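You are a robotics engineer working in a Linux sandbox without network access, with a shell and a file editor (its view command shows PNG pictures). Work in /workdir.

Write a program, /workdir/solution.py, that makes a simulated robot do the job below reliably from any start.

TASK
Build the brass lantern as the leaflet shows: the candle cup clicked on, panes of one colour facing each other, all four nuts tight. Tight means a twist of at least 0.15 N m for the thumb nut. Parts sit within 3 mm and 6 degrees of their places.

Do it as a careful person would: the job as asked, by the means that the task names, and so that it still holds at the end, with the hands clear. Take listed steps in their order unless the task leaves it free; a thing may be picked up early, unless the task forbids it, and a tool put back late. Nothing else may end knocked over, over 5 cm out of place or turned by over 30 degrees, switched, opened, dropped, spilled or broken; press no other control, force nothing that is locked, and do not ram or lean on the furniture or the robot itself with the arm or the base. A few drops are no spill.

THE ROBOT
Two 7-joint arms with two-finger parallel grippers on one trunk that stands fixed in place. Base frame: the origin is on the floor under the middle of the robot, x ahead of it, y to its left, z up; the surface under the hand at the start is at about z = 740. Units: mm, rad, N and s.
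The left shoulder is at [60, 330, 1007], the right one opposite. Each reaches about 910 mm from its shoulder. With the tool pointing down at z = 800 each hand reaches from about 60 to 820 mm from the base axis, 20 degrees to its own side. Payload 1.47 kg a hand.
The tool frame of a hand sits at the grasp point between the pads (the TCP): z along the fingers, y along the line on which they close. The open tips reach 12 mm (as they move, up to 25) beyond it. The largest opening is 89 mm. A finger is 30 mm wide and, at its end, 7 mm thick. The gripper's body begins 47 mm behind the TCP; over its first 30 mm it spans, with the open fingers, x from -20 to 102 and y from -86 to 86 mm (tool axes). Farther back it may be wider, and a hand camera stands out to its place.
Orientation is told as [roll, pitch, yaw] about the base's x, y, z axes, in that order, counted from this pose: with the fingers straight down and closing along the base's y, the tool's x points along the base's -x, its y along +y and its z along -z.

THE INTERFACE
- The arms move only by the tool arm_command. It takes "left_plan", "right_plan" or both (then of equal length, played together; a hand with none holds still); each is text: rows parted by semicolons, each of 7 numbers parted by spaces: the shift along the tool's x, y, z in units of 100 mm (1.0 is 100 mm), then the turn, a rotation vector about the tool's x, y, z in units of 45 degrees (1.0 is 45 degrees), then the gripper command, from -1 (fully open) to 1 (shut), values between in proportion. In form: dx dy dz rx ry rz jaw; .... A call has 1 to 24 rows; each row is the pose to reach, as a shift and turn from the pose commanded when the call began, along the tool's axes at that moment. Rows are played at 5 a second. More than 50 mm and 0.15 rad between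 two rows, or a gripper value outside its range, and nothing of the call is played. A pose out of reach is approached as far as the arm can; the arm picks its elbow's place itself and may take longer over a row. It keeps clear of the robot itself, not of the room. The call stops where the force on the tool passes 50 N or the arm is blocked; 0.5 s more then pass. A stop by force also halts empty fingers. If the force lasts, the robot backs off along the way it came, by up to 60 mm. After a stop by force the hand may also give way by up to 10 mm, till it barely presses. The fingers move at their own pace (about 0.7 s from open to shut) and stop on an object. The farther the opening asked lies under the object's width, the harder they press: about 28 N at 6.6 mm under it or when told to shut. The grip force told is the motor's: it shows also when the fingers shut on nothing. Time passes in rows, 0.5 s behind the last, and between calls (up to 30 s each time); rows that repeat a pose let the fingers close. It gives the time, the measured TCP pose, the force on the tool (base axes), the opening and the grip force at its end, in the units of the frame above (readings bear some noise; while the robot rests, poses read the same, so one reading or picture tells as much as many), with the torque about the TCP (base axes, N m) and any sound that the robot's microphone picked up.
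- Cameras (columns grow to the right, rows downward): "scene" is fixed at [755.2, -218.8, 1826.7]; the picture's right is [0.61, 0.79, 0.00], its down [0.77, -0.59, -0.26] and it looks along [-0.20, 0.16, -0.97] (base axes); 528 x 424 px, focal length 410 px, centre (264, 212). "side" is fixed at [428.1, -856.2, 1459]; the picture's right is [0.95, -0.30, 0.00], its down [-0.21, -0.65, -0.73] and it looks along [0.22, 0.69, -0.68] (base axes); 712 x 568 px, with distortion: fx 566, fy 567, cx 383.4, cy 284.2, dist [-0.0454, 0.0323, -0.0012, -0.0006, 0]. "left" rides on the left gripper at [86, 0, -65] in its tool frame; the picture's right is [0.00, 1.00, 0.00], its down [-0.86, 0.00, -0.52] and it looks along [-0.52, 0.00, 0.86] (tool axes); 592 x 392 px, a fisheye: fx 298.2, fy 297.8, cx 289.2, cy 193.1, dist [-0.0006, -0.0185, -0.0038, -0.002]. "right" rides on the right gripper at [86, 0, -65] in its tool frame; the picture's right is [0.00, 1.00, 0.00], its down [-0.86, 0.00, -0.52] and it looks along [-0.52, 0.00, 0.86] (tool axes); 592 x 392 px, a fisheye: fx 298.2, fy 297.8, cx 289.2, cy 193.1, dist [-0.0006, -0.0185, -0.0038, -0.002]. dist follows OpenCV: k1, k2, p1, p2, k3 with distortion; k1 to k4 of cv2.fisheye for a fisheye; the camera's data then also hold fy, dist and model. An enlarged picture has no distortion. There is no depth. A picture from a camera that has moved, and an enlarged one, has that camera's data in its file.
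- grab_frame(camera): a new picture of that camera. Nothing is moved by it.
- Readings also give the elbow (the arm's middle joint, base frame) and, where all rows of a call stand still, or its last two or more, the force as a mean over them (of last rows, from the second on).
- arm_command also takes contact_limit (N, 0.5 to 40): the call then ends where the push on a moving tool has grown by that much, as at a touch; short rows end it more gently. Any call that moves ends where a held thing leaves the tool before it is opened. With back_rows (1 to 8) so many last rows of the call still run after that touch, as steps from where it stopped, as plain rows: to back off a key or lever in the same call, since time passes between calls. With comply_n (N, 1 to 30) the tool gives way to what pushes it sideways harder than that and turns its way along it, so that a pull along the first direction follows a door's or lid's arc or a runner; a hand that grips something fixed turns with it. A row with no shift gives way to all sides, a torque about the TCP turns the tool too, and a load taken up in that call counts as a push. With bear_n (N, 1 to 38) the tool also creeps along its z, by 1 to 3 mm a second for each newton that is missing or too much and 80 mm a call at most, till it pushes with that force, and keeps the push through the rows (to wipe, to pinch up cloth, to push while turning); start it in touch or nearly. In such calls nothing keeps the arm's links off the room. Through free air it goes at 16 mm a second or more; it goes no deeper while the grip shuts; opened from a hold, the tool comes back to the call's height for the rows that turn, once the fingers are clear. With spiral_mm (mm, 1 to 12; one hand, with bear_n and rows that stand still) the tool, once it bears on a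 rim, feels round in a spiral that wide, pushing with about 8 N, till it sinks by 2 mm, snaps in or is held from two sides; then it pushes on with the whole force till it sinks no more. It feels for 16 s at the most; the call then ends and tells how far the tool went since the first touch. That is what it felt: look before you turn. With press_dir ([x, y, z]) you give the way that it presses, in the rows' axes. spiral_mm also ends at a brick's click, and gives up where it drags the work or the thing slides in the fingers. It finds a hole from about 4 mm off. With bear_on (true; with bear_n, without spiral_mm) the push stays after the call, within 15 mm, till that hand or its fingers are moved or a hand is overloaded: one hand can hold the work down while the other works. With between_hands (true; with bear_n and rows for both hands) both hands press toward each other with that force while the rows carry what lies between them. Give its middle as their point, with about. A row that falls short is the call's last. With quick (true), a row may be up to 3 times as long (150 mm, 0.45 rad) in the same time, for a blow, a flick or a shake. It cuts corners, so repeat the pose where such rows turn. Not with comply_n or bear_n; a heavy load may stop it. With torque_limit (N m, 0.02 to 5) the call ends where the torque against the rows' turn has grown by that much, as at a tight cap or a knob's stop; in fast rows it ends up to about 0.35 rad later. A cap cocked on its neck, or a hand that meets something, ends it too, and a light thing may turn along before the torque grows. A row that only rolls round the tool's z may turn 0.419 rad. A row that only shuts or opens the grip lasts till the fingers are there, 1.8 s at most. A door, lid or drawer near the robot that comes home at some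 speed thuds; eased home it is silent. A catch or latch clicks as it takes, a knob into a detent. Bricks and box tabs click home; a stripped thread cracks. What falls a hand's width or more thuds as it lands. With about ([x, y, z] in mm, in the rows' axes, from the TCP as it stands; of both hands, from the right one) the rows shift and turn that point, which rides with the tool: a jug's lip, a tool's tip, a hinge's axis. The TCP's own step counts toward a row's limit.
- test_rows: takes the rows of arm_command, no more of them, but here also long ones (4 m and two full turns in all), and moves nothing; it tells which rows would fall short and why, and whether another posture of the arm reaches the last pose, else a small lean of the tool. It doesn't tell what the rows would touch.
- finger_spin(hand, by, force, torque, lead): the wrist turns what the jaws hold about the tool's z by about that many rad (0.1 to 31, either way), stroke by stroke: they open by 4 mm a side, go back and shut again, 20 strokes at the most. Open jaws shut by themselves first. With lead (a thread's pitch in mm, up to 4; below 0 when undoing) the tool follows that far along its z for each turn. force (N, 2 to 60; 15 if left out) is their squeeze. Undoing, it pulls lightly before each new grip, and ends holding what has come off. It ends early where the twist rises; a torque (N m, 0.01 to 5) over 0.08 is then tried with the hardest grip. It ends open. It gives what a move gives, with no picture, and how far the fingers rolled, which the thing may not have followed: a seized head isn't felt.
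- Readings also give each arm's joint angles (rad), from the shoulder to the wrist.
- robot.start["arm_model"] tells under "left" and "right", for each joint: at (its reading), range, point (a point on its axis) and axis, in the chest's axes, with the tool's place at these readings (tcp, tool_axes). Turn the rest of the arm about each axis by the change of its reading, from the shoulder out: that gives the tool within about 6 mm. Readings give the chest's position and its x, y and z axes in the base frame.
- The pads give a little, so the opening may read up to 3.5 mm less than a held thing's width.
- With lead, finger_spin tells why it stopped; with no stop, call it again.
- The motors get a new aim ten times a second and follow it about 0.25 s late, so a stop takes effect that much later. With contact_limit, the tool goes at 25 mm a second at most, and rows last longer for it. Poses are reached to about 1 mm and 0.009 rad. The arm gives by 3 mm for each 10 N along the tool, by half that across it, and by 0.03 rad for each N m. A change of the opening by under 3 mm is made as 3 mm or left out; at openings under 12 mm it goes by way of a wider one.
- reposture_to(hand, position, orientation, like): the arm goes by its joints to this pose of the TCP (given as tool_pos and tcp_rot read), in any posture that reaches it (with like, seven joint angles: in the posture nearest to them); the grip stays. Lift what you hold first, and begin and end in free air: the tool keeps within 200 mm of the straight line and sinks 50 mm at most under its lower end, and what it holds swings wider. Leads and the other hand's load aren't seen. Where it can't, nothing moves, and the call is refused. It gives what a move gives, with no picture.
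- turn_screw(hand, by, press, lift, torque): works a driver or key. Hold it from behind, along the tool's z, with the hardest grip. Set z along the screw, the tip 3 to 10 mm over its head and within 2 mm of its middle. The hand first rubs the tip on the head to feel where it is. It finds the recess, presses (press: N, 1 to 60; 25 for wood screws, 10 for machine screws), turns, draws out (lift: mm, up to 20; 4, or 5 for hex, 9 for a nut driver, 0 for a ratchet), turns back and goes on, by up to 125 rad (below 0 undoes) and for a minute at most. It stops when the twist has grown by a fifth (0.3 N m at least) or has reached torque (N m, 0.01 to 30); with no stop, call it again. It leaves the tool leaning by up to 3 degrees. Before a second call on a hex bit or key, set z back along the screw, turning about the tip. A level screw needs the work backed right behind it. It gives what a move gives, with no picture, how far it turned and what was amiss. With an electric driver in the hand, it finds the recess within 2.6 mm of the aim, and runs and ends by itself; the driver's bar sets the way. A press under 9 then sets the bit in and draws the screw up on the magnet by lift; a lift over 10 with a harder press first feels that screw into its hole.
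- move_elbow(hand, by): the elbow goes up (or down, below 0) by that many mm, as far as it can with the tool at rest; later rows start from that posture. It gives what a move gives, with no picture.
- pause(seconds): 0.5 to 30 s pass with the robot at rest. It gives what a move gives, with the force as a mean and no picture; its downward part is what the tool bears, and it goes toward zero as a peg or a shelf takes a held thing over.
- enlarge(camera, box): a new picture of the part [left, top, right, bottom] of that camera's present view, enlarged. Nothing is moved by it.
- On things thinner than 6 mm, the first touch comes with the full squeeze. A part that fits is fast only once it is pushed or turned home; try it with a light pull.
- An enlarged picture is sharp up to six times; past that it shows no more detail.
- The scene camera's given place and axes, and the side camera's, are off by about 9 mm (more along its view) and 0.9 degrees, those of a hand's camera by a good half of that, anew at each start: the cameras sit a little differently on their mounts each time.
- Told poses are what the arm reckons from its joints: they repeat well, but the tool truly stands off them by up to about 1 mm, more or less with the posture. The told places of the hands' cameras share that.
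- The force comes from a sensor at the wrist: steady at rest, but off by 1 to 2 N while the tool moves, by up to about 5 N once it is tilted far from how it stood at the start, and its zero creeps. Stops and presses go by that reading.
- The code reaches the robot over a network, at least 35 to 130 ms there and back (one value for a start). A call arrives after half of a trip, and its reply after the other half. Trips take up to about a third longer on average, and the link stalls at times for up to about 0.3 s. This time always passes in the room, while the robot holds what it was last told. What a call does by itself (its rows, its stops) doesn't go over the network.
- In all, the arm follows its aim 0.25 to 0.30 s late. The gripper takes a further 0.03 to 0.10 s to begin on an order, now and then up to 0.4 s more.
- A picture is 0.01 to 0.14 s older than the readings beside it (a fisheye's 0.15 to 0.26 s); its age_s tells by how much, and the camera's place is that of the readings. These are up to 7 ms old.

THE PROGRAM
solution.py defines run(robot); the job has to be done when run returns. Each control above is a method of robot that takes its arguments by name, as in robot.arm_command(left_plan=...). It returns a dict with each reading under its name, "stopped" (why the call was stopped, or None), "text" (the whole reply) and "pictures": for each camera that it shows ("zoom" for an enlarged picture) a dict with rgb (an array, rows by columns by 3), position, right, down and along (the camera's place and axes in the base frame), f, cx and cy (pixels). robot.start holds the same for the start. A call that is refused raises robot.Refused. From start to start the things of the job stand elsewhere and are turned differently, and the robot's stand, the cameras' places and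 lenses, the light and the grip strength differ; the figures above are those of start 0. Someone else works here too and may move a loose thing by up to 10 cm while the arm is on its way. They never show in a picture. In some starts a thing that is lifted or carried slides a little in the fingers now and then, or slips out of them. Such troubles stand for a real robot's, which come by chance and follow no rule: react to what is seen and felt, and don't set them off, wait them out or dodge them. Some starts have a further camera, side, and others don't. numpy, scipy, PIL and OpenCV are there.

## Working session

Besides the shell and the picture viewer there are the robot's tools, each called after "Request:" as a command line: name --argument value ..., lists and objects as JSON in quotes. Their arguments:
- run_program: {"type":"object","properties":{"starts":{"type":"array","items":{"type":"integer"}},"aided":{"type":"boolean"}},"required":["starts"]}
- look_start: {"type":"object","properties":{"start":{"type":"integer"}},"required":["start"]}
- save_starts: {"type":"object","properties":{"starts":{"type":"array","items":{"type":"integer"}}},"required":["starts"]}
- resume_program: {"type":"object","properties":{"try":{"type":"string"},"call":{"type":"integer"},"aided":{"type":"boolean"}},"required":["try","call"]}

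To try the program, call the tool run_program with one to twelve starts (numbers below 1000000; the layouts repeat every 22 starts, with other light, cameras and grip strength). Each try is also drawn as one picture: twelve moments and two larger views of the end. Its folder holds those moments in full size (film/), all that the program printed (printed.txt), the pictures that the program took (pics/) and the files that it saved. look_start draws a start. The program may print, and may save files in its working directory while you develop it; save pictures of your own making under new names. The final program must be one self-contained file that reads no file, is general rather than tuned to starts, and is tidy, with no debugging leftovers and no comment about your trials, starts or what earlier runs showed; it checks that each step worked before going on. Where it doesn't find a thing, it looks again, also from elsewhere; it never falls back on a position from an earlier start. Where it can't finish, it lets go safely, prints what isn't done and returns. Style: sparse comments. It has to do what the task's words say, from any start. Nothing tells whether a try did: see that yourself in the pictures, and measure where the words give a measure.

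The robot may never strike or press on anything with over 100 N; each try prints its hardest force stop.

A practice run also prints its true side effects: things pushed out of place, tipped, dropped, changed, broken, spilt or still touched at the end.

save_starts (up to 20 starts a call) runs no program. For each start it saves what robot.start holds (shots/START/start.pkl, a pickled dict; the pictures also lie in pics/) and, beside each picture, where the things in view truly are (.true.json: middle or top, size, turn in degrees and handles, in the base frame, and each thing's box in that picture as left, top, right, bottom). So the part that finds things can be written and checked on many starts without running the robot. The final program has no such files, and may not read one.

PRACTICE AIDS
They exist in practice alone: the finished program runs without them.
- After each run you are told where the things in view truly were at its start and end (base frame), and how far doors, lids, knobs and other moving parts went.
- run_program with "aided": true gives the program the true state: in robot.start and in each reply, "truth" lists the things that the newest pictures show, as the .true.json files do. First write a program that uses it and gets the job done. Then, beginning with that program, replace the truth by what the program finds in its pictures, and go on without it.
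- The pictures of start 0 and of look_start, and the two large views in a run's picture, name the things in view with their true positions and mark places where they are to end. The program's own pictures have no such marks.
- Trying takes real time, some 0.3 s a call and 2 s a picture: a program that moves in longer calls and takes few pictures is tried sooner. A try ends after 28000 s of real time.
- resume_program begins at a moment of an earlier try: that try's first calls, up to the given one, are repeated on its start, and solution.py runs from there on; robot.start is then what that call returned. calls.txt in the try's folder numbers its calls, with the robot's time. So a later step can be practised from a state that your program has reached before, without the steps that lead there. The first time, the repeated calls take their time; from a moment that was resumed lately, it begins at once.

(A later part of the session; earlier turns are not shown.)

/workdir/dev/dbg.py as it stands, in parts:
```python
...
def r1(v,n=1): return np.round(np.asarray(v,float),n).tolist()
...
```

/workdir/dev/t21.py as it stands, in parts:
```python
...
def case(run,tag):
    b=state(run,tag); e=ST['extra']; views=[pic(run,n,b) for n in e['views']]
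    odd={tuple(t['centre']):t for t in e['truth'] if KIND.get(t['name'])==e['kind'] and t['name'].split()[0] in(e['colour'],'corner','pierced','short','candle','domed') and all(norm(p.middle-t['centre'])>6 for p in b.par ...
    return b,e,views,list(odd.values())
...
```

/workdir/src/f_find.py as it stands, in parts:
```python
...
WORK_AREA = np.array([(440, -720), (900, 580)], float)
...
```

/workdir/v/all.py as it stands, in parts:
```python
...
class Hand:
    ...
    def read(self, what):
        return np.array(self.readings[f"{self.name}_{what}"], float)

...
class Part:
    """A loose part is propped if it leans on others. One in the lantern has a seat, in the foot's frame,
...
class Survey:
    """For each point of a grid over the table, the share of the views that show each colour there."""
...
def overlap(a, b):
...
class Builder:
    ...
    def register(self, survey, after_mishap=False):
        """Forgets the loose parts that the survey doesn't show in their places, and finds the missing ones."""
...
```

```bash
cd /workdir; cat > v/t.py <<'E'
__name__='x'; exec(open('/workdir/dev/t21.py').read())
b,e,views,odd=case('018_start5','drop0'); c=np.array(odd[-1]['centre']); s=Survey(views,WORK_AREA)
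print([(p.kind,p.colour,r1(p.middle,0)) for p in b.parts if p.kind=='pane'])
keep=list(b.parts); b.missing=lambda:[Part(e['kind'],e['colour'])]; b.lacking=lambda k,c_:1-sum(p not in keep for p in b.parts)
_a=b.admit
def ad(found):
    for p in found: print(round(p.score,2),r1(p.middle,0),[o.kind for o in b.parts if overlap(p,o)])
    _a(found)
b.admit=ad
b.register(s,True)
print([(p.kind,p.colour,r1(p.middle,0)) for p in b.parts if p.kind=='pane'])
E
python3 v/t.py
```

```text
[('pane', 'blue', [619.0, 316.0, 785.0]), ('pane', 'orange', [553.0, 314.0, 785.0]), ('pane', 'orange', [685.0, 317.0, 785.0])]
0.4 [622.0, 310.0, 750.0] []
0.46 [637.0, 316.0, 780.0] []
[('pane', 'blue', [615.0, 316.0, 785.0]), ('pane', 'orange', [552.0, 314.0, 785.0]), ('pane', 'orange', [683.0, 316.0, 785.0]), ('pane', 'blue', [637.0, 316.0, 780.0])]
```

```bash
cd /workdir; ls; wc -l src/*; ls runs | tail -20
```

```text
__pycache__
dev
pics
runs
shots
solution.py
src
start0
v
   83 src/a_base.py
   82 src/b_shape.py
  136 src/c_parts.py
  208 src/d_fit.py
  238 src/e_hand.py
  293 src/f_find.py
  186 src/g_plan.py
  794 src/h_job.py
 2020 total
015_start7
016_start11
016_start12
016_start2
016_start4
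016_start5
016_start7
016_start8
016_start9
017_start7
018_start0
018_start1
018_start10
018_start11
018_start3
018_start4
018_start5
018_start6
018_start8
018_start9
```

```bash
cd /workdir; cat src/a_base.py src/b_shape.py src/c_parts.py
```

```text
"""Builds the brass lantern: cup, candle, posts, pierced panels, panes, roof, thumb nuts."""
from collections import namedtuple
from contextlib import suppress
from copy import copy
from functools import lru_cache
from itertools import product, takewhile

import cv2
import numpy as np
from numpy.linalg import inv, norm
from scipy.ndimage import gaussian_filter, map_coordinates, maximum_filter1d
from scipy.optimize import least_squares
from scipy.spatial import ConvexHull, cKDTree
from scipy.spatial.distance import cdist
from scipy.spatial.transform import Rotation

TABLE = 740.0
BOARD = 749.0
X, Y, Z = np.eye(3)
DEG = np.pi / 180
RANDOM = np.random.default_rng(0)


# ---------------------------------------------------------------- geometry

def rot(vector):
    return Rotation.from_rotvec(vector).as_matrix()


def rotvec(R):
    return Rotation.from_matrix(R[:3, :3]).as_rotvec()


def frame(p=(0, 0, 0), R=np.eye(3)):
    T = np.eye(4)
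    T[:3, :3], T[:3, 3] = R, p
    return T


def rigid(T):
    u, _, vt = np.linalg.svd(T[:3, :3])
    return frame(T[:3, 3], u @ vt)


def shift(x=0.0, y=0.0, z=0.0):
    return frame((x, y, z))


def turn(axis, angle):
    return frame(R=rot(axis * angle))


def apply(T, points):
    return np.asarray(points, float) @ T[:3, :3].T + T[:3, 3]


def unit(v):
    return v / (norm(v, axis=-1, keepdims=True) + 1e-12)


def dot(a, b):
    return (a * b).sum(-1)


def wrap(angle, period=2 * np.pi):
    return (angle + period / 2) % period - period / 2


def heading(v):
    return np.arctan2(v[1], v[0])


def upright(T, height=0.0):
    """The pose without its tilt, taken out about the point at that height."""
    return frame(apply(T, height * Z) - height * Z) @ turn(Z, heading(T[:3, 0]))


def between(a, b):
    """The shortest rotation vector that takes direction a to direction b."""
    axis = np.cross(a, b)
    return unit(axis) * np.arctan2(norm(axis), a @ b)


# ---------------------------------------------------------------- shapes

class Shape:
    """Convex solids for hiding and clearance, and points on edges for fitting to pictures."""

    def __init__(self, spacing=1.5):
        self.spacing = spacing
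        self.solids, self.rows = [], []

    def line(self, a, b, left, right=None, smooth=False):
        a, b = np.asarray(a, float), np.asarray(b, float)
        count = int(norm(b - a) / self.spacing + 0.8)
        for t in (np.arange(count) + 0.5) / count:
            self.rows.append([*(a + (b - a) * t), *unit(b - a), *left, *(left if right is None else right), smooth])

    def loop(self, points, normal):
        for a, b in zip(points, np.roll(points, -1, 0)):
            self.line(a, b, normal)

    def stack(self, levels, edges=True):
        """A solid through a pile of polygons, each counter-clockwise seen from the next."""
        levels = np.asarray(levels, float)
        axis = unit(np.cross(levels[0, 1] - levels[0, 0], levels[0, 2] - levels[0, 1]))
        along = np.roll(levels, -1, 1) - levels
        faces = unit(np.cross(along[:-1], levels[1:] - levels[:-1]))
        count = levels.shape[1]
        for low, high, sides in zip(levels, levels[1:], faces):
            if (high[0] - low[0]) @ axis > 0.01:
                step = max(1, count // 16)
                normals = np.vstack([sides[::step], -axis, axis])
                corners = np.vstack([low[::step], high[::step]])
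                self.solids.append((normals, (np.vstack([low, high]) @ normals.T).max(0), corners))
        if edges:
            caps = np.concatenate([np.tile(-axis, (1, count, 1)), faces, np.tile(axis, (1, count, 1))])
            for i, level in enumerate(levels):
                for j in range(count):
                    under, over = caps[i, j], caps[i + 1, j]
                    self.line(level[j], level[j] + along[i, j], under, over, under @ over > 0.9)
                    if i < len(faces):
                        beside = faces[i, j - 1]
                        self.line(level[j], levels[i + 1, j], beside, over, beside @ over > 0.8)
        return self

    def lathe(self, profile, sides=32, at=(0, 0), edges=True):
        return self.stack([polygon(r, z, sides, at) for r, z in profile], edges)

    def box(self, low, high, edges=False):
        (a, b, c), (d, e, f) = np.minimum(low, high), np.maximum(low, high)
        return self.stack([[(a, b, z), (d, b, z), (d, e, z), (a, e, z)] for z in (c, f)], edges)

    def done(self):
        rows = np.array(self.rows, float).reshape(-1, 13)
        self.points, self.tangents, self.left, self.right = (rows[:, i:i + 3] for i in (0, 3, 6, 9))
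        self.smooth = rows[:, 12] > 0
        self.corners = np.vstack([solid[2] for solid in self.solids])
        halves = np.vstack([(c + np.roll(c, k, 0)) / 2 for _, _, c in self.solids for k in (1, len(c) // 2)])
        self.hull = np.vstack([self.corners, halves, self.points[::4]])
        self.middle = (self.corners.min(0) + self.corners.max(0)) / 2
        self.radius = norm(self.corners - self.middle, axis=1).max()
        return self

    def hides(self, eye, points):
        hidden = np.zeros(len(points), bool)
        for normals, offsets, _ in self.solids:
            gap = offsets - 0.15 - normals @ eye
            rate = (points - eye) @ normals.T
            with np.errstate(divide="ignore", invalid="ignore"):
                t = gap / rate
            enter = np.where(rate < 0, t, 0).max(1)
            hidden |= np.maximum(enter, 0) < np.minimum(np.where(rate > 0, t, 1).min(1), 1)
        return hidden

    def distance(self, points):
        return np.min([(points @ normals.T - offsets).max(1) for normals, offsets, _ in self.solids], 0)


def polygon(r, z, sides=32, at=(0, 0)):
    angles = (np.arange(sides) + 0.5) * 2 * np.pi / sides
    r = r / np.cos(np.pi / sides) if sides == 4 else r
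    return np.c_[at[0] + r * np.cos(angles), at[1] + r * np.sin(angles), np.full(sides, z)]


RODS = np.array([(50, 50), (50, -50), (-50, 50), (-50, -50)], float)
RING, PEGS = (-85, 72), list(product((5, 75), (67, 133)))
HOLDERS = [(x, y) for x in (-99, -33, 33, 99) for y in (-60, 60)]
FLOOR_Z, POST_TOP_Z, ROOF_TOP_Z, ROD_TOP_Z = 24.0, 134.0, 137.0, 152.0


def foot_shape():
    shape = Shape(2).lathe([(69.9, 3.2), (69.9, 9.2)], 4).lathe([(68.1, 12.1), (63, FLOOR_Z)], 4)
    shape.box((-60, -60, 0), (60, 60, 12))
    for at in RODS:
        shape.lathe([(3, FLOOR_Z), (3, 131.8)], 4, at).lathe([(3, 131.8), (3, 150.4), (2, ROD_TOP_Z)], 16, at)
    return shape.lathe([(4, FLOOR_Z), (4, 31.8), (2.8, 33)], 16).done()


def cup_shape():
    shape = Shape().lathe([(19, 0), (19, 10)]).lathe([(13.5, 10), (13.5, 27)])
    shape.loop(polygon(11.9, 27), Z)
    return shape.done()


def post_shape():
    shape = Shape().lathe([(9, 0), (9, 110)], 4, edges=False)
    for quarter in range(4):
        R = rot(Z * quarter * np.pi / 2)
        shape.line(R @ [9, 9, 0], R @ [9, 9, 110], R @ X, R @ Y)
        for side in (1, -1):
            shape.line(R @ [9, 2 * side, 5], R @ [9, 2 * side, 105], R @ X)
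        for z, out in ((0, -Z), (110, Z)):
            shape.line(R @ [5.5, -3.75, z], R @ [5.5, 3.75, z], out)
            shape.line(R @ [4.45, -4.45, z], R @ [4.45, 4.45, z], out)
            for side in (1, -1):
                mouth = R @ [9, 3.75 * side, z]
                shape.line(mouth, R @ [9, 9 * side, z], R @ X, out)
                shape.line(mouth, R @ [9, 2 * side, z] - 5 * out, R @ X)
                shape.line(mouth, R @ [5.5, 3.75 * side, z], out)
    return shape.done()


def sheet_shape(height, pierced):
    outline = [(-42.5, 0), (42.5, 0), (44, 5), (44, height - 5),
               (42.5, height), (-42.5, height), (-44, height - 5), (-44, 5)]
    shape = Shape(2).stack([[(x, y, z) for x, z in outline] for y in (1.5, -1.5)])
    for x in np.arange(-28, 29, 14) if pierced else ():
        for y in (1.5, -1.5):
            shape.loop(np.array([(x - 4.5, y, 18), (x, y, 8), (x + 4.5, y, 18), (x, y, 28)]), unit(y * Y))
    return shape.done()


def roof_shape():
    shape = Shape(2).lathe([(64, 0), (64, 3)], 4)
    for at in RODS:
        shape.loop(polygon(4, 3, 16, at), Z)
    shape.lathe([(34, 3), (33.5, 20), (30, 30), (23, 38), (11, 45)], 16, edges=False)
    return shape.lathe([(12, 45), (12, 67.3), (6, 72), (0.5, 74)]).done()


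def nut_shape():
    shape = Shape().lathe([(7.4, 0), (7.4, 12)]).lathe([(12.4, 12), (12.4, 24)]).lathe([(11, 24), (1, 33)])
    shape.loop(polygon(3.8, 0, 16), -Z)
    return shape.done()


def board_shape():
    shape = Shape(3).box((-125, -160, 0), (125, 160, 9), edges=True).lathe([(14.5, 9), (14.5, 22)], 16, RING)
    shape.loop(polygon(11, 22, 16, RING), Z)
    for at in PEGS:
        shape.lathe([(3, 9), (3, 45)], 4, at, edges=False)
    return shape.done()


def rack_shape():
    shape = Shape(4).box((-125, -125, 0), (125, 125, 9), edges=True)
    for x, y in HOLDERS:
        shape.box((x - 6, y - 49, 9), (x + 6, y + 49, 23), edges=True)
    return shape.done()


SHAPES = {
    "foot": foot_shape(), "cup": cup_shape(), "post": post_shape(), "roof": roof_shape(),
    "candle": Shape().lathe([(8.5, 0), (10.5, 2), (10.5, 58), (8.5, 60)]).done(),
    "panel": sheet_shape(36, True), "pane": sheet_shape(72, False),
    "nut": nut_shape(), "board": board_shape(), "rack": rack_shape(),
}


def merged(items):
    """One shape out of several (shape, pose) pairs."""
    whole = Shape()
    whole.rows = np.vstack([np.c_[apply(T, s.points), np.hstack([v @ T[:3, :3].T for v in (s.tangents, s.left, s.right)]),
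                                  s.smooth] for s, T in items])
    for shape, T in items:
        for normals, offsets, corners in shape.solids:
            turned = normals @ T[:3, :3].T
            whole.solids.append((turned, offsets + turned @ T[:3, 3], apply(T, corners)))
    return whole.done()


def tip_depth(opening):
    """How far the fingertips reach beyond the TCP."""
    return np.sqrt(55 ** 2 - (opening / 2 - 9) ** 2) - 29.9


@lru_cache(maxsize=None)
def gripper_shape(opening):
    shape, tip, y = Shape(), tip_depth(opening), opening / 2
    for side in (1, -1):
        shape.box((-15, side * y, tip - 38), (15, side * (y + 7), tip))
        shape.box((-9, side * y, tip - 38), (9, side * (y + 13), tip - 9))
        link = [(y + 1, tip - 37), (y + 16, tip - 38), (51 + 0.8 * y, tip - 60 - 0.4 * y),
                (51 + 0.8 * y, tip - 74 - 0.3 * y), (45, -92), (min(y + 1, 22), -47)]
        shape.stack([[(x, side * v, z) for v, z in link[::-side]] for x in (16, -16)], edges=False)
    shape.stack([[(-x, -51, z), (x, -51, z), (x, 51, z), (-x, 51, z)] for x, z in ((38, -155), (24, -47))], edges=False)
    shape.lathe([(95, -300), (95, -215), (48, -190), (48, -155)], 8, edges=False)
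    for half, outline in ((15, [(72, -78), (97, -64), (108, -88), (88, -102)]),
                          (6, [(32, -114), (78, -86), (84, -96), (32, -128)])):
        shape.stack([[(x, v, z) for x, z in outline] for v in (-half, half)], edges=False)
    return shape.done()


@lru_cache(maxsize=None)
def finger_shape(opening):
    """What of the gripper can hide things from its own camera."""
    shape = Shape()
    shape.solids = gripper_shape(opening).solids[:7]
    return shape.done()


def finger_outline():
    """The edges of the wide open fingers that their camera sees against the room."""
    shape, y = Shape(0.7).box((-1, -1, -1), (1, 1, 1)), 44.42
    for side in (1, -1):
        for line in (((15, y + 6.9, 2), (15, y + 6.9, 8)), ((15, y + 2, 9.7), (15, y + 5.5, 9.7)),
                     ((-10, y, 10.5), (10, y, 10.5)), ((-15.1, y, -20), (-15.1, y, 7))):
            shape.line(*np.array(line) * [1, side, 1], X)
    shape.done().radius = 50
    return shape
```

```bash
cd /workdir; cat src/d_fit.py src/e_hand.py
```

```text
# ---------------------------------------------------------------- pictures

LENS_TILT = 31.2 * DEG
LENS = frame((86, 0, -65), np.array([[0, 1, 0], [-np.cos(LENS_TILT), 0, -np.sin(LENS_TILT)],
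                                     [-np.sin(LENS_TILT), 0, np.cos(LENS_TILT)]]).T)


def told_pose(picture):
    return rigid(frame(picture["position"], np.array([picture["right"], picture["down"], picture["along"]]).T))


class View:
    """A hand camera's picture; lens is the camera's told pose on the tool, mount its true one relative to that."""

    def __init__(self, picture, lens, mount, opening=89.0, table=None):
        self.rgb = np.ascontiguousarray(picture["rgb"])
        self.focal = np.array([picture["f"], picture.get("fy", picture["f"])])
        self.centre = np.array([picture["cx"], picture["cy"]]) - 0.5
        self.dist = picture["dist"] if picture.get("model") == "fisheye" else None
        self.told = told_pose(picture)
        self.tool, self.pose = self.told @ inv(lens), self.told @ mount
        self.table, self.fingers = table, [(finger_shape(round(opening)), self.tool)]
        self.maps = {}

    @property
    def eye(self):
        return self.pose[:3, 3]

    def bend(self, angle):
        return 1 + angle ** 2 * np.polyval(self.dist[::-1], angle ** 2)

    def project(self, points):
        v = (points - self.eye) @ self.pose[:3, :3]
        if self.dist is None:
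            return v[..., :2] / np.maximum(v[..., 2:], 1e-3) * self.focal + self.centre
        r = np.hypot(v[..., :1], v[..., 1:2]) + 1e-9
        angle = np.minimum(np.arctan2(r, v[..., 2:]), 1.4)
        return v[..., :2] / r * angle * self.bend(angle) * self.focal + self.centre

    def rays(self, pixels):
        """Directions in the camera's axes."""
        x = (pixels - self.centre) / self.focal
        if self.dist is None:
            return unit(np.c_[x, np.ones(len(x))])
        angle = r = norm(x, axis=1, keepdims=True)
        for _ in range(10):
            angle = r / self.bend(angle)
        return np.c_[unit(x) * np.sin(angle), np.cos(angle)]

    def inside(self, pixels, margin=3):
        within = ((pixels > margin) & (pixels < np.array(self.rgb.shape[1::-1]) - 1 - margin)).all(-1)
        return within if self.dist is None else within & (norm(pixels - self.centre, axis=-1) < 0.97 * self.focal[0])

    def silhouette(self, shape, pose):
        mask = np.zeros(self.rgb.shape[:2], np.uint8)
        for _, _, corners in shape.solids:
            cv2.fillConvexPoly(mask, cv2.convexHull(self.project(apply(pose, corners)).round().astype(np.int32)), 1)
        return cv2.dilate(mask, np.ones((5, 5), np.uint8)) > 0

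    def image(self, level):
        if level not in self.maps:
            self.maps[level] = (cv2.pyrDown(self.image(level - 1)) if level
                                else cv2.GaussianBlur(self.rgb.astype(np.float32), (0, 0), 0.7))
        return self.maps[level]

    def grain(self, level):
        """Edge direction per pixel, as a doubled angle whose length saturates with contrast."""
        if ("grain", level) not in self.maps:
            gx, gy = (cv2.Sobel(self.image(level), cv2.CV_32F, *d, scale=1 / 8) for d in ((1, 0), (0, 1)))
            xx, xy, yy = (gx * gx).sum(2), (gx * gy).sum(2), (gy * gy).sum(2)
            field = np.dstack([xx - yy, 2 * xy]) / (xx + yy + 60)[..., None]
            self.maps["grain", level] = cv2.GaussianBlur(field, (0, 0), 0.6)
        return self.maps["grain", level]


def lookup(image, pixels):
    flat = pixels.astype(np.float32).reshape(len(pixels), -1, 2)
    values = cv2.remap(image, flat, None, cv2.INTER_LINEAR, borderMode=cv2.BORDER_REPLICATE)
    return values.reshape(pixels.shape[:-1] + image.shape[2:])


class Edges:
    """The edge points of a shape that a view shows, and how they move when the shape does."""

    def __init__(self, view, shape, pose, others=(), most=400):
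        self.view = view
        eye = apply(inv(pose), view.eye)
        sight = eye - shape.points
        left, right = (sight * shape.left).sum(1) > 0, (sight * shape.right).sum(1) > 0
        index = np.flatnonzero(np.where(shape.smooth, left ^ right, left | right))
        points = apply(pose, shape.points[index])
        pixels = view.project(points)
        step = view.project(points + 0.1 * shape.tangents[index] @ pose[:3, :3].T) - pixels
        keep = np.flatnonzero(view.inside(pixels))
        length = np.cumsum(norm(step[keep], axis=1))
        if len(keep):
            stride = max(length[-1] / most, np.percentile(np.diff(length, prepend=0), 80))
            keep = keep[np.diff(length // stride, prepend=-1) > 0]
        keep = keep[~shape.hides(eye, shape.points[index[keep]])]
        self.whole = len(keep)
        ray = apply(pose, shape.middle) - view.eye
        for other, where in [*view.fingers, *others]:
            offset = apply(where, other.middle) - view.eye
            if len(keep) and norm(np.cross(offset, unit(ray))) < other.radius + shape.radius:
                back = inv(where)
                keep = keep[~other.hides(apply(back, view.eye), apply(back, points[keep]))]
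        self.index, self.points, self.pixels = index[keep], points[keep], pixels[keep]
        self.along = unit(step[keep])
        self.across = self.along[:, ::-1] * [1, -1]
        self.rate = np.stack([view.project(self.points + 0.1 * a) - self.pixels for a in (X, Y, Z)], 2) / 0.1
        self.scale = np.median(norm(self.rate, axis=(1, 2))) / 2 ** 0.5 if len(keep) else 1.0

    def motion(self, pivot):
        """Pixel shift per step along, and per turn about, the axes of the pivot frame."""
        swing = np.cross((self.points - pivot[:3, 3])[:, None], self.rate)
        return np.concatenate([self.rate @ pivot[:3, :3], swing @ pivot[:3, :3]], 2)

    def level(self, blur):
        return int(np.clip(np.round(np.log2(blur * self.scale)), 0, 4))

    def agreement(self, blur, pixels=None):
        level = self.level(blur)
        field = lookup(self.view.grain(level), (self.pixels[None] if pixels is None else pixels) / 2 ** level)
        nx, ny = self.across.T
        return field[..., 0] * (nx * nx - ny * ny) + field[..., 1] * (2 * nx * ny)

    def offsets(self, reach):
        """Signed pixel distances to the likeliest edge across each point, and a trust in each."""
        level = self.level(reach / 4)
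        size = 2 ** level
        reach = max(reach * self.scale / size, 1.5)
        steps = np.arange(-np.ceil(reach) - 2, np.ceil(reach) + 2.1, 0.5)
        grid = (self.pixels[:, None, None] / size + steps[:, None, None] * self.across[:, None, None]
                + np.array([-1.5, 0, 1.5])[:, None] * self.along[:, None, None])
        profile = lookup(self.view.image(level), grid).mean(2)
        slope = norm(profile[:, 2:] - profile[:, :-2], axis=2)
        before, middle, after = slope[:, :-2], slope[:, 1:-1], slope[:, 2:]
        steps = steps[2:-2]
        trust = middle ** 2 / (middle ** 2 + 36) * ((middle >= before) & (middle > after))
        merit = trust * middle ** 0.25 * np.exp(-(steps / reach) ** 2)
        best = np.arange(len(merit)), merit.argmax(1)
        fine = 0.25 * (after[best] - before[best]) / np.maximum(2 * middle[best] - before[best] - after[best], 1e-6)
        return (steps[best[1]] + np.clip(fine, -0.5, 0.5)) * size, trust[best]


class Fit:
    """Fits a shape's pose to views. spread: the prior's deviations along and about the pivot's axes."""

    def __init__(self, shape, pose, views, others, spread, pivot=None):
        self.shape, self.views, self.others = shape, views, others
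        self.spread = np.array(spread, float) * [1, 1, 1, DEG, DEG, DEG]
        self.pivot = frame(apply(pose, shape.middle)) if pivot is None else pivot
        self.first, self.step = pose, np.zeros(6)
        self.score = 0.0

    @property
    def pose(self):
        return self.pivot @ frame(self.step[:3], rot(self.step[3:])) @ inv(self.pivot) @ self.first

    def edges(self, most):
        found = [Edges(view, self.shape, self.pose, self.others, most) for view in self.views]
        pivot = self.pivot @ shift(*self.step[:3])
        return [(e, e.motion(pivot)) for e in found if len(e.index) > 5]

    def search(self, blur, count=1200):
        """Random search over the prior's range, narrowing round the best few."""
        edges = self.edges(160)
        if not edges:
            return self
        width = np.minimum(2.5 * self.spread, 1e3)
        fine = np.minimum(self.spread, blur * np.r_[1, 1, 1, [1.5 / self.shape.radius] * 3])
        tries = RANDOM.uniform(-1, 1, (count, 6)) * width - self.step
        tries[0] = 0
        for blur, width in ((blur, fine), (blur / 2, fine / 2), (blur / 3, fine / 4), (blur / 4, fine)):
            score = sum(e.agreement(blur, e.pixels + (m @ tries.T).transpose(2, 0, 1)).sum(1) for e, m in edges)
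            score /= sum(len(e.index) for e, _ in edges)
            score -= 0.003 * (((self.step + tries) / (self.spread + 1e-9)) ** 2).sum(1)
            best = tries[np.argsort(-score)[:12]]
            tries = np.vstack([best, np.repeat(best, 24, 0) + RANDOM.normal(size=(288, 6)) * width])
        self.step, self.score = self.step + best[0], score.max()
        return self

    def refine(self, reaches=(1.5, 1.0, 0.6, 0.4)):
        for reach in reaches:
            rows, misses, trusts = [], [], []
            for e, motion in self.edges(500):
                offset, trust = e.offsets(reach)
                noise = 0.4 + 0.25 * reach * e.scale
                rows.append((e.across[:, :, None] * motion).sum(1) * self.spread / noise)
                misses.append(offset / noise)
                trusts.append(trust)
            if not rows:
                self.score = 0.0
                return self
            rows, misses, trusts = np.vstack(rows), np.concatenate(misses), np.concatenate(trusts)
            now, change = self.step / (self.spread + 1e-12), np.zeros(6)
            for _ in range(6):
                weight = 0.25 * trusts / (1 + (misses - rows @ change) ** 2 / 2) ** 2
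                normal = rows.T @ (rows * weight[:, None]) + np.eye(6)
                change = np.linalg.solve(normal, rows.T @ (weight * misses) - now)
            self.step = self.step + change * self.spread
            self.doubt = np.sqrt(np.diag(inv(normal))) * self.spread
        edges = [e for e, _ in self.edges(500)]
        enough = max(sum(len(e.index) for e in edges), 0.4 * sum(e.whole for e in edges), 30)
        self.score = sum(e.agreement(0.3).sum() for e in edges) / enough
        return self


# ---------------------------------------------------------------- hands

DOWN = np.diag([1.0, -1.0, -1.0])
WIDEST = 88.9


def tool_pose(p, swing, lean=(0, 0, 0)):
    """Fingers down and the camera towards the heading swing, then leant by a level rotation vector."""
    return frame(p, rot(lean) @ rot(Z * swing) @ DOWN)


def swing_and_lean(T, near):
    lean = between(-Z, T[:3, 2])
    return near + wrap(heading(rot(-lean) @ T[:3, 0]) - near), lean


class Mishap(Exception):
    """Something that a new look and another try may put right; part is a thing whose place is in doubt."""

    def __init__(self, text, part=None):
        super().__init__(text)
        self.part = part


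class NoWay(Mishap):
    """No grasp takes the part from where it is to where it is wanted."""


class Hand:
    def __init__(self, robot, name, readings):
        self.robot, self.name, self.readings = robot, name, readings
        self.side = 1 if name == "left" else -1
        self.shoulder = np.array(readings["chest position"]) + robot.start["arm_model"][name]["point"][0]
        self.camera = robot.start["pictures"][name]
        self.lenses = [inv(self.pose) @ told_pose(self.camera)]
        self.mount, self.table = np.eye(4), None
        self.width, self.load, self.grasp = WIDEST, None, None
        self.aim, self.drift, self.role = self.pose, 1.0, "working"

    def call(self, control, **arguments):
        reply = getattr(self.robot, control)(**arguments)
        self.readings.update(reply)
        return reply

    def read(self, what):
        return np.array(self.readings[f"{self.name}_{what}"], float)

    @property
    def pose(self):
        R = Rotation.from_euler("xyz", self.read("tcp_rot")).as_matrix() @ np.diag([-1.0, 1, -1])
        return frame(self.read("tool_pos"), R)

    @property
    def opening(self):
        return float(self.read("opening"))

    @property
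    def lens(self):
        return rigid(np.mean(self.lenses, 0))

    @property
    def in_hand(self):
        return inv(self.grasp.pose)

    def wound(self, outward):
        """Whether a joint is on its way to its stop, or would be if the arm reached outward."""
        base, lean, upper, _, forearm, bend, _ = self.read("joint angles")
        return max(abs(base) - 0.4, abs(upper) - 0.4, abs(forearm)) > 1.8 or bend < -0.3 or (
            outward and lean < 0 and abs(upper) > 0.45)

    def bearing(self, T):
        return heading(T[:3, 3] - self.shoulder)

    def posture(self, T):
        """With the elbow up: the reach to spare in mm, the wrist's bend and roll, and the forearm's twist."""
        z = T[..., :3, 2]
        forearm = flange = T[..., :3, 3] - 247 * z - self.shoulder
        for _ in range(3):
            out = unit(forearm - dot(forearm, z)[..., None] * z)
            wrist = flange - 76 * out
            reach, way = norm(wrist, axis=-1, keepdims=True), unit(wrist)
            drop = np.arccos(np.minimum((351 ** 2 + reach ** 2 - 298 ** 2) / (702 * reach), 1)) + 12.75 * DEG
            forearm = np.cos(drop) * way - np.sin(drop) * unit(Z - way * way[..., 2:])
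        roll = np.arctan2(dot(out, T[..., :3, 1]), dot(out, T[..., :3, 0]))
        bend = dot(forearm, z)
        twist = dot(unit(z - bend[..., None] * forearm), unit(forearm * forearm[..., 2:] - Z))
        return 649 - reach[..., 0], np.arccos(np.clip(bend, -1, 1)), roll, np.arccos(np.clip(twist, -1, 1))

    def strain(self, T):
        """How awkward a pose is; infinite if the arm can't take it."""
        spare, bend, roll, twist = self.posture(T)
        lean = np.arccos(np.clip(-T[..., 2, 2], -1, 1))
        cost = (lean ** 2 + 0.3 * (np.maximum(40 - spare, 0) / 30) ** 2 + 2 * np.maximum(0.45 - bend, 0)
                + 0.02 * roll ** 2 + 0.3 * np.maximum(abs(roll) - 2, 0) + 0.5 * np.maximum(twist - 1.1, 0))
        possible = (spare > 5) & (abs(roll) < 2.55) & (abs(bend - 1.2) < 1) & (twist < 1.6) & (lean < 1.4)
        return np.where(possible, cost, np.inf)

    def within_reach(self, T):
        for _ in range(40):
            if self.posture(T)[0] > 8:
                break
            T = frame(5 * unit((self.shoulder - T[:3, 3]) * [1, 1, 0])) @ T
        return T

    def path(self, goals, stride, sweep, start=None):
        """Poses through the goals; the wrist never rolls across its end stop."""
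        last = self.aim if start is None else start
        _, _, _, _, forearm, _, wrist = self.read("joint angles")
        roll = self.posture(last)[2] if start is not None or abs(forearm) > 1.2 else self.side * wrist
        swing, lean = swing_and_lean(last, self.bearing(last) + roll)
        poses = []
        for goal in goals:
            to_swing, to_lean = swing_and_lean(goal, self.bearing(goal) + self.posture(goal)[2])
            way = goal[:3, 3] - last[:3, 3]
            count = int(1.25 * max(norm(way) / stride, (abs(to_swing - swing) + norm(to_lean - lean)) / sweep)) + 1
            for t in np.arange(1, count + 1) / count:
                t -= 0.25 * np.sin(2 * np.pi * t) / (2 * np.pi)
                poses.append(tool_pose(last[:3, 3] + way * t, swing + (to_swing - swing) * t, lean + (to_lean - lean) * t))
            last, swing, lean = goal, to_swing, to_lean
        return poses

    def rows(self, poses):
        steps = [inv(self.aim) @ T for T in poses]
        jaw = np.clip(1 - 2 * self.width / WIDEST, -1, 1)
        text = ";".join(" ".join(f"{v:.5f}" for v in (*s[:3, 3] / 100, *rotvec(s) / (np.pi / 4), jaw)) for s in steps)
        return {self.name + "_plan": text}

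    def play(self, poses, **options):
        stopped = self.call("arm_command", **self.rows(poses), **options)["stopped"]
        miss = inv(poses[-1]) @ self.pose
        if not stopped and norm(miss[:3, 3]) + 100 * norm(rotvec(miss)) > 8 + norm(self.read("force")):
            stopped = "fell short"
        self.aim, self.drift = (self.pose, 1.0) if stopped else (poses[-1], self.drift)
        return stopped

    def settle(self):
        """Rows count from the commanded pose, which is never told; at rest in free air the measured one shows it."""
        miss = inv(self.aim) @ self.pose
        self.aim = self.aim @ frame(self.drift * miss[:3, 3], rot(self.drift * rotvec(miss)))
        self.drift = max(self.drift / (1 + self.drift), 0.25)

    def move(self, *goals, stride=45, sweep=0.14, still=1, **options):
        """Goes through the goals; tells why it was stopped, if it was."""
        poses = self.path(goals, stride, sweep)
        poses += poses[-1:] * still
        for part in np.array_split(np.array(poses), -(-len(poses) // 24)):
            stopped = self.play(part, **options)
            if stopped:
                return stopped
        if still:
            self.settle()
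        return None

    def grip(self, width):
        self.width = width
        self.play([self.aim])
        return self.opening

    def act(self, control, **arguments):
        """A control that moves this hand by itself."""
        reply = self.call(control, hand=self.name, **arguments)
        self.aim, self.drift = self.pose, 1.0
        return reply

    def unwind(self):
        """Takes up the plainest posture, high over the hand's own side of the table."""
        for bearing in (0.25, 0.6):
            position = self.shoulder + rot(Z * self.side * bearing) @ (560, 0, 45)
            with suppress(self.robot.Refused):
                return self.act("reposture_to", position=position.tolist(), like=[-bearing, 0.3, 0, 2.2, 0, 1.4, 0],
                                orientation=[0, 0, wrap(self.side * bearing + np.pi)])["stopped"]
        return None

    def outlook(self, T):
        """The view from a tool pose, for its geometry only."""
        right, down, along, position = (T @ LENS)[:3].T
        return View(dict(self.camera, position=position, right=right, down=down, along=along), LENS, self.mount)

    def picture(self, points=None, margin=8):
        """The camera's whole view, or an enlarged one of the given points."""
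        if points is None:
            picture = self.call("grab_frame", camera=self.name)["pictures"][self.name]
        else:
            pixels = self.outlook(self.pose).project(np.asarray(points))
            size = np.array(self.camera["rgb"].shape[1::-1])
            low, high = np.clip(pixels.min(0) - margin, 0, size - 60), np.clip(pixels.max(0) + margin, 60, size)
            grow = np.maximum(60 - (high - low), 0) / 2
            box = [int(v) for v in (*np.maximum(low - grow, 0), *np.minimum(high + grow, size))]
            picture = self.call("enlarge", camera=self.name, box=box)["pictures"]["zoom"]
        self.lenses.append(inv(self.pose) @ told_pose(picture))
        return View(picture, self.lens, self.mount, self.opening, self.table)


def calibrate(views, lens):
    """The camera's mount, from the open fingers' outline and from features that the views have in common."""
    mean = copy(views[0])
    mean.rgb = np.mean([view.rgb for view in views], 0).astype(np.uint8)
    mean.pose, mean.fingers, mean.maps = lens, [], {}
    fingers = Fit(finger_outline(), np.eye(4), [mean], [], (6, 5, 7, 0.6, 0.6, 0.6), frame()).search(5, 4000).search(2).refine()
    seen, told = (inv(lens) @ fingers.pose)[:3, 3], inv(lens)[:3, 3]

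    sift = cv2.SIFT_create(contrastThreshold=0.02, enable_precise_upscale=True)
    features, pairs = [], []
    for view in views:
        keys, looks = sift.detectAndCompute(cv2.cvtColor(view.rgb, cv2.COLOR_RGB2GRAY), None)
        features.append((np.array([key.pt for key in keys]), looks))
    for i, (pixels, looks) in enumerate(features):
        for j, (pixels2, looks2) in enumerate(features[:i]):
            matches = [(a.queryIdx, a.trainIdx) for a, b in cv2.BFMatcher().knnMatch(looks, looks2, k=2)
                       if a.distance < 0.8 * b.distance]
            a, b = np.array(matches, int).reshape(-1, 2).T
            moved = norm(pixels[a] - pixels2[b], axis=1) > 4
            pairs.append((i, j, views[i].rays(pixels[a[moved]]), views[j].rays(pixels2[b[moved]])))

    def misses(x):
        poses = [view.told @ frame(x[:3] + d[:3], rot(x[3:6] + d[3:])) for view, d in zip(views, x[6:].reshape(-1, 6))]
        out = []
        for i, j, a, b in pairs:
            a, b, base = a @ poses[i][:3, :3].T, b @ poses[j][:3, :3].T, poses[j][:3, 3] - poses[i][:3, 3]
            one, two = np.cross(base, a), np.cross(base, b)
            out.append(300 * (one * b).sum(1) / np.sqrt((one ** 2 + two ** 2).sum(1)))
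        return np.concatenate(out)

    def cost(x, noise):
        miss = misses(x) / noise
        held = (x[:3] + rot(x[3:6]) @ seen - told) / 0.2 * (fingers.score > 0.6)
        return np.r_[np.sign(miss) * np.sqrt(np.log1p(miss ** 2)), x / prior, held]

    prior = np.r_[5, 5, 5, 0.01, 0.01, 0.01, np.tile([0.5, 0.5, 0.5, 0.001, 0.001, 0.001], len(views))]
    x = np.zeros(len(prior))
    for noise in (5, 1.5, 0.6):
        x = least_squares(cost, x, x_scale=prior, args=(noise,), max_nfev=15).x
    mount = frame(x[:3], rot(x[3:6]))
    mean.pose = lens @ mount
    fingers = Fit(finger_outline(), np.eye(4), [mean], [], (1, 1, 1, 0.05, 0.05, 0.05), frame()).search(1).refine()
    return inv(lens) @ inv(fingers.pose) @ lens @ mount if fingers.score > 0.6 else mount
```

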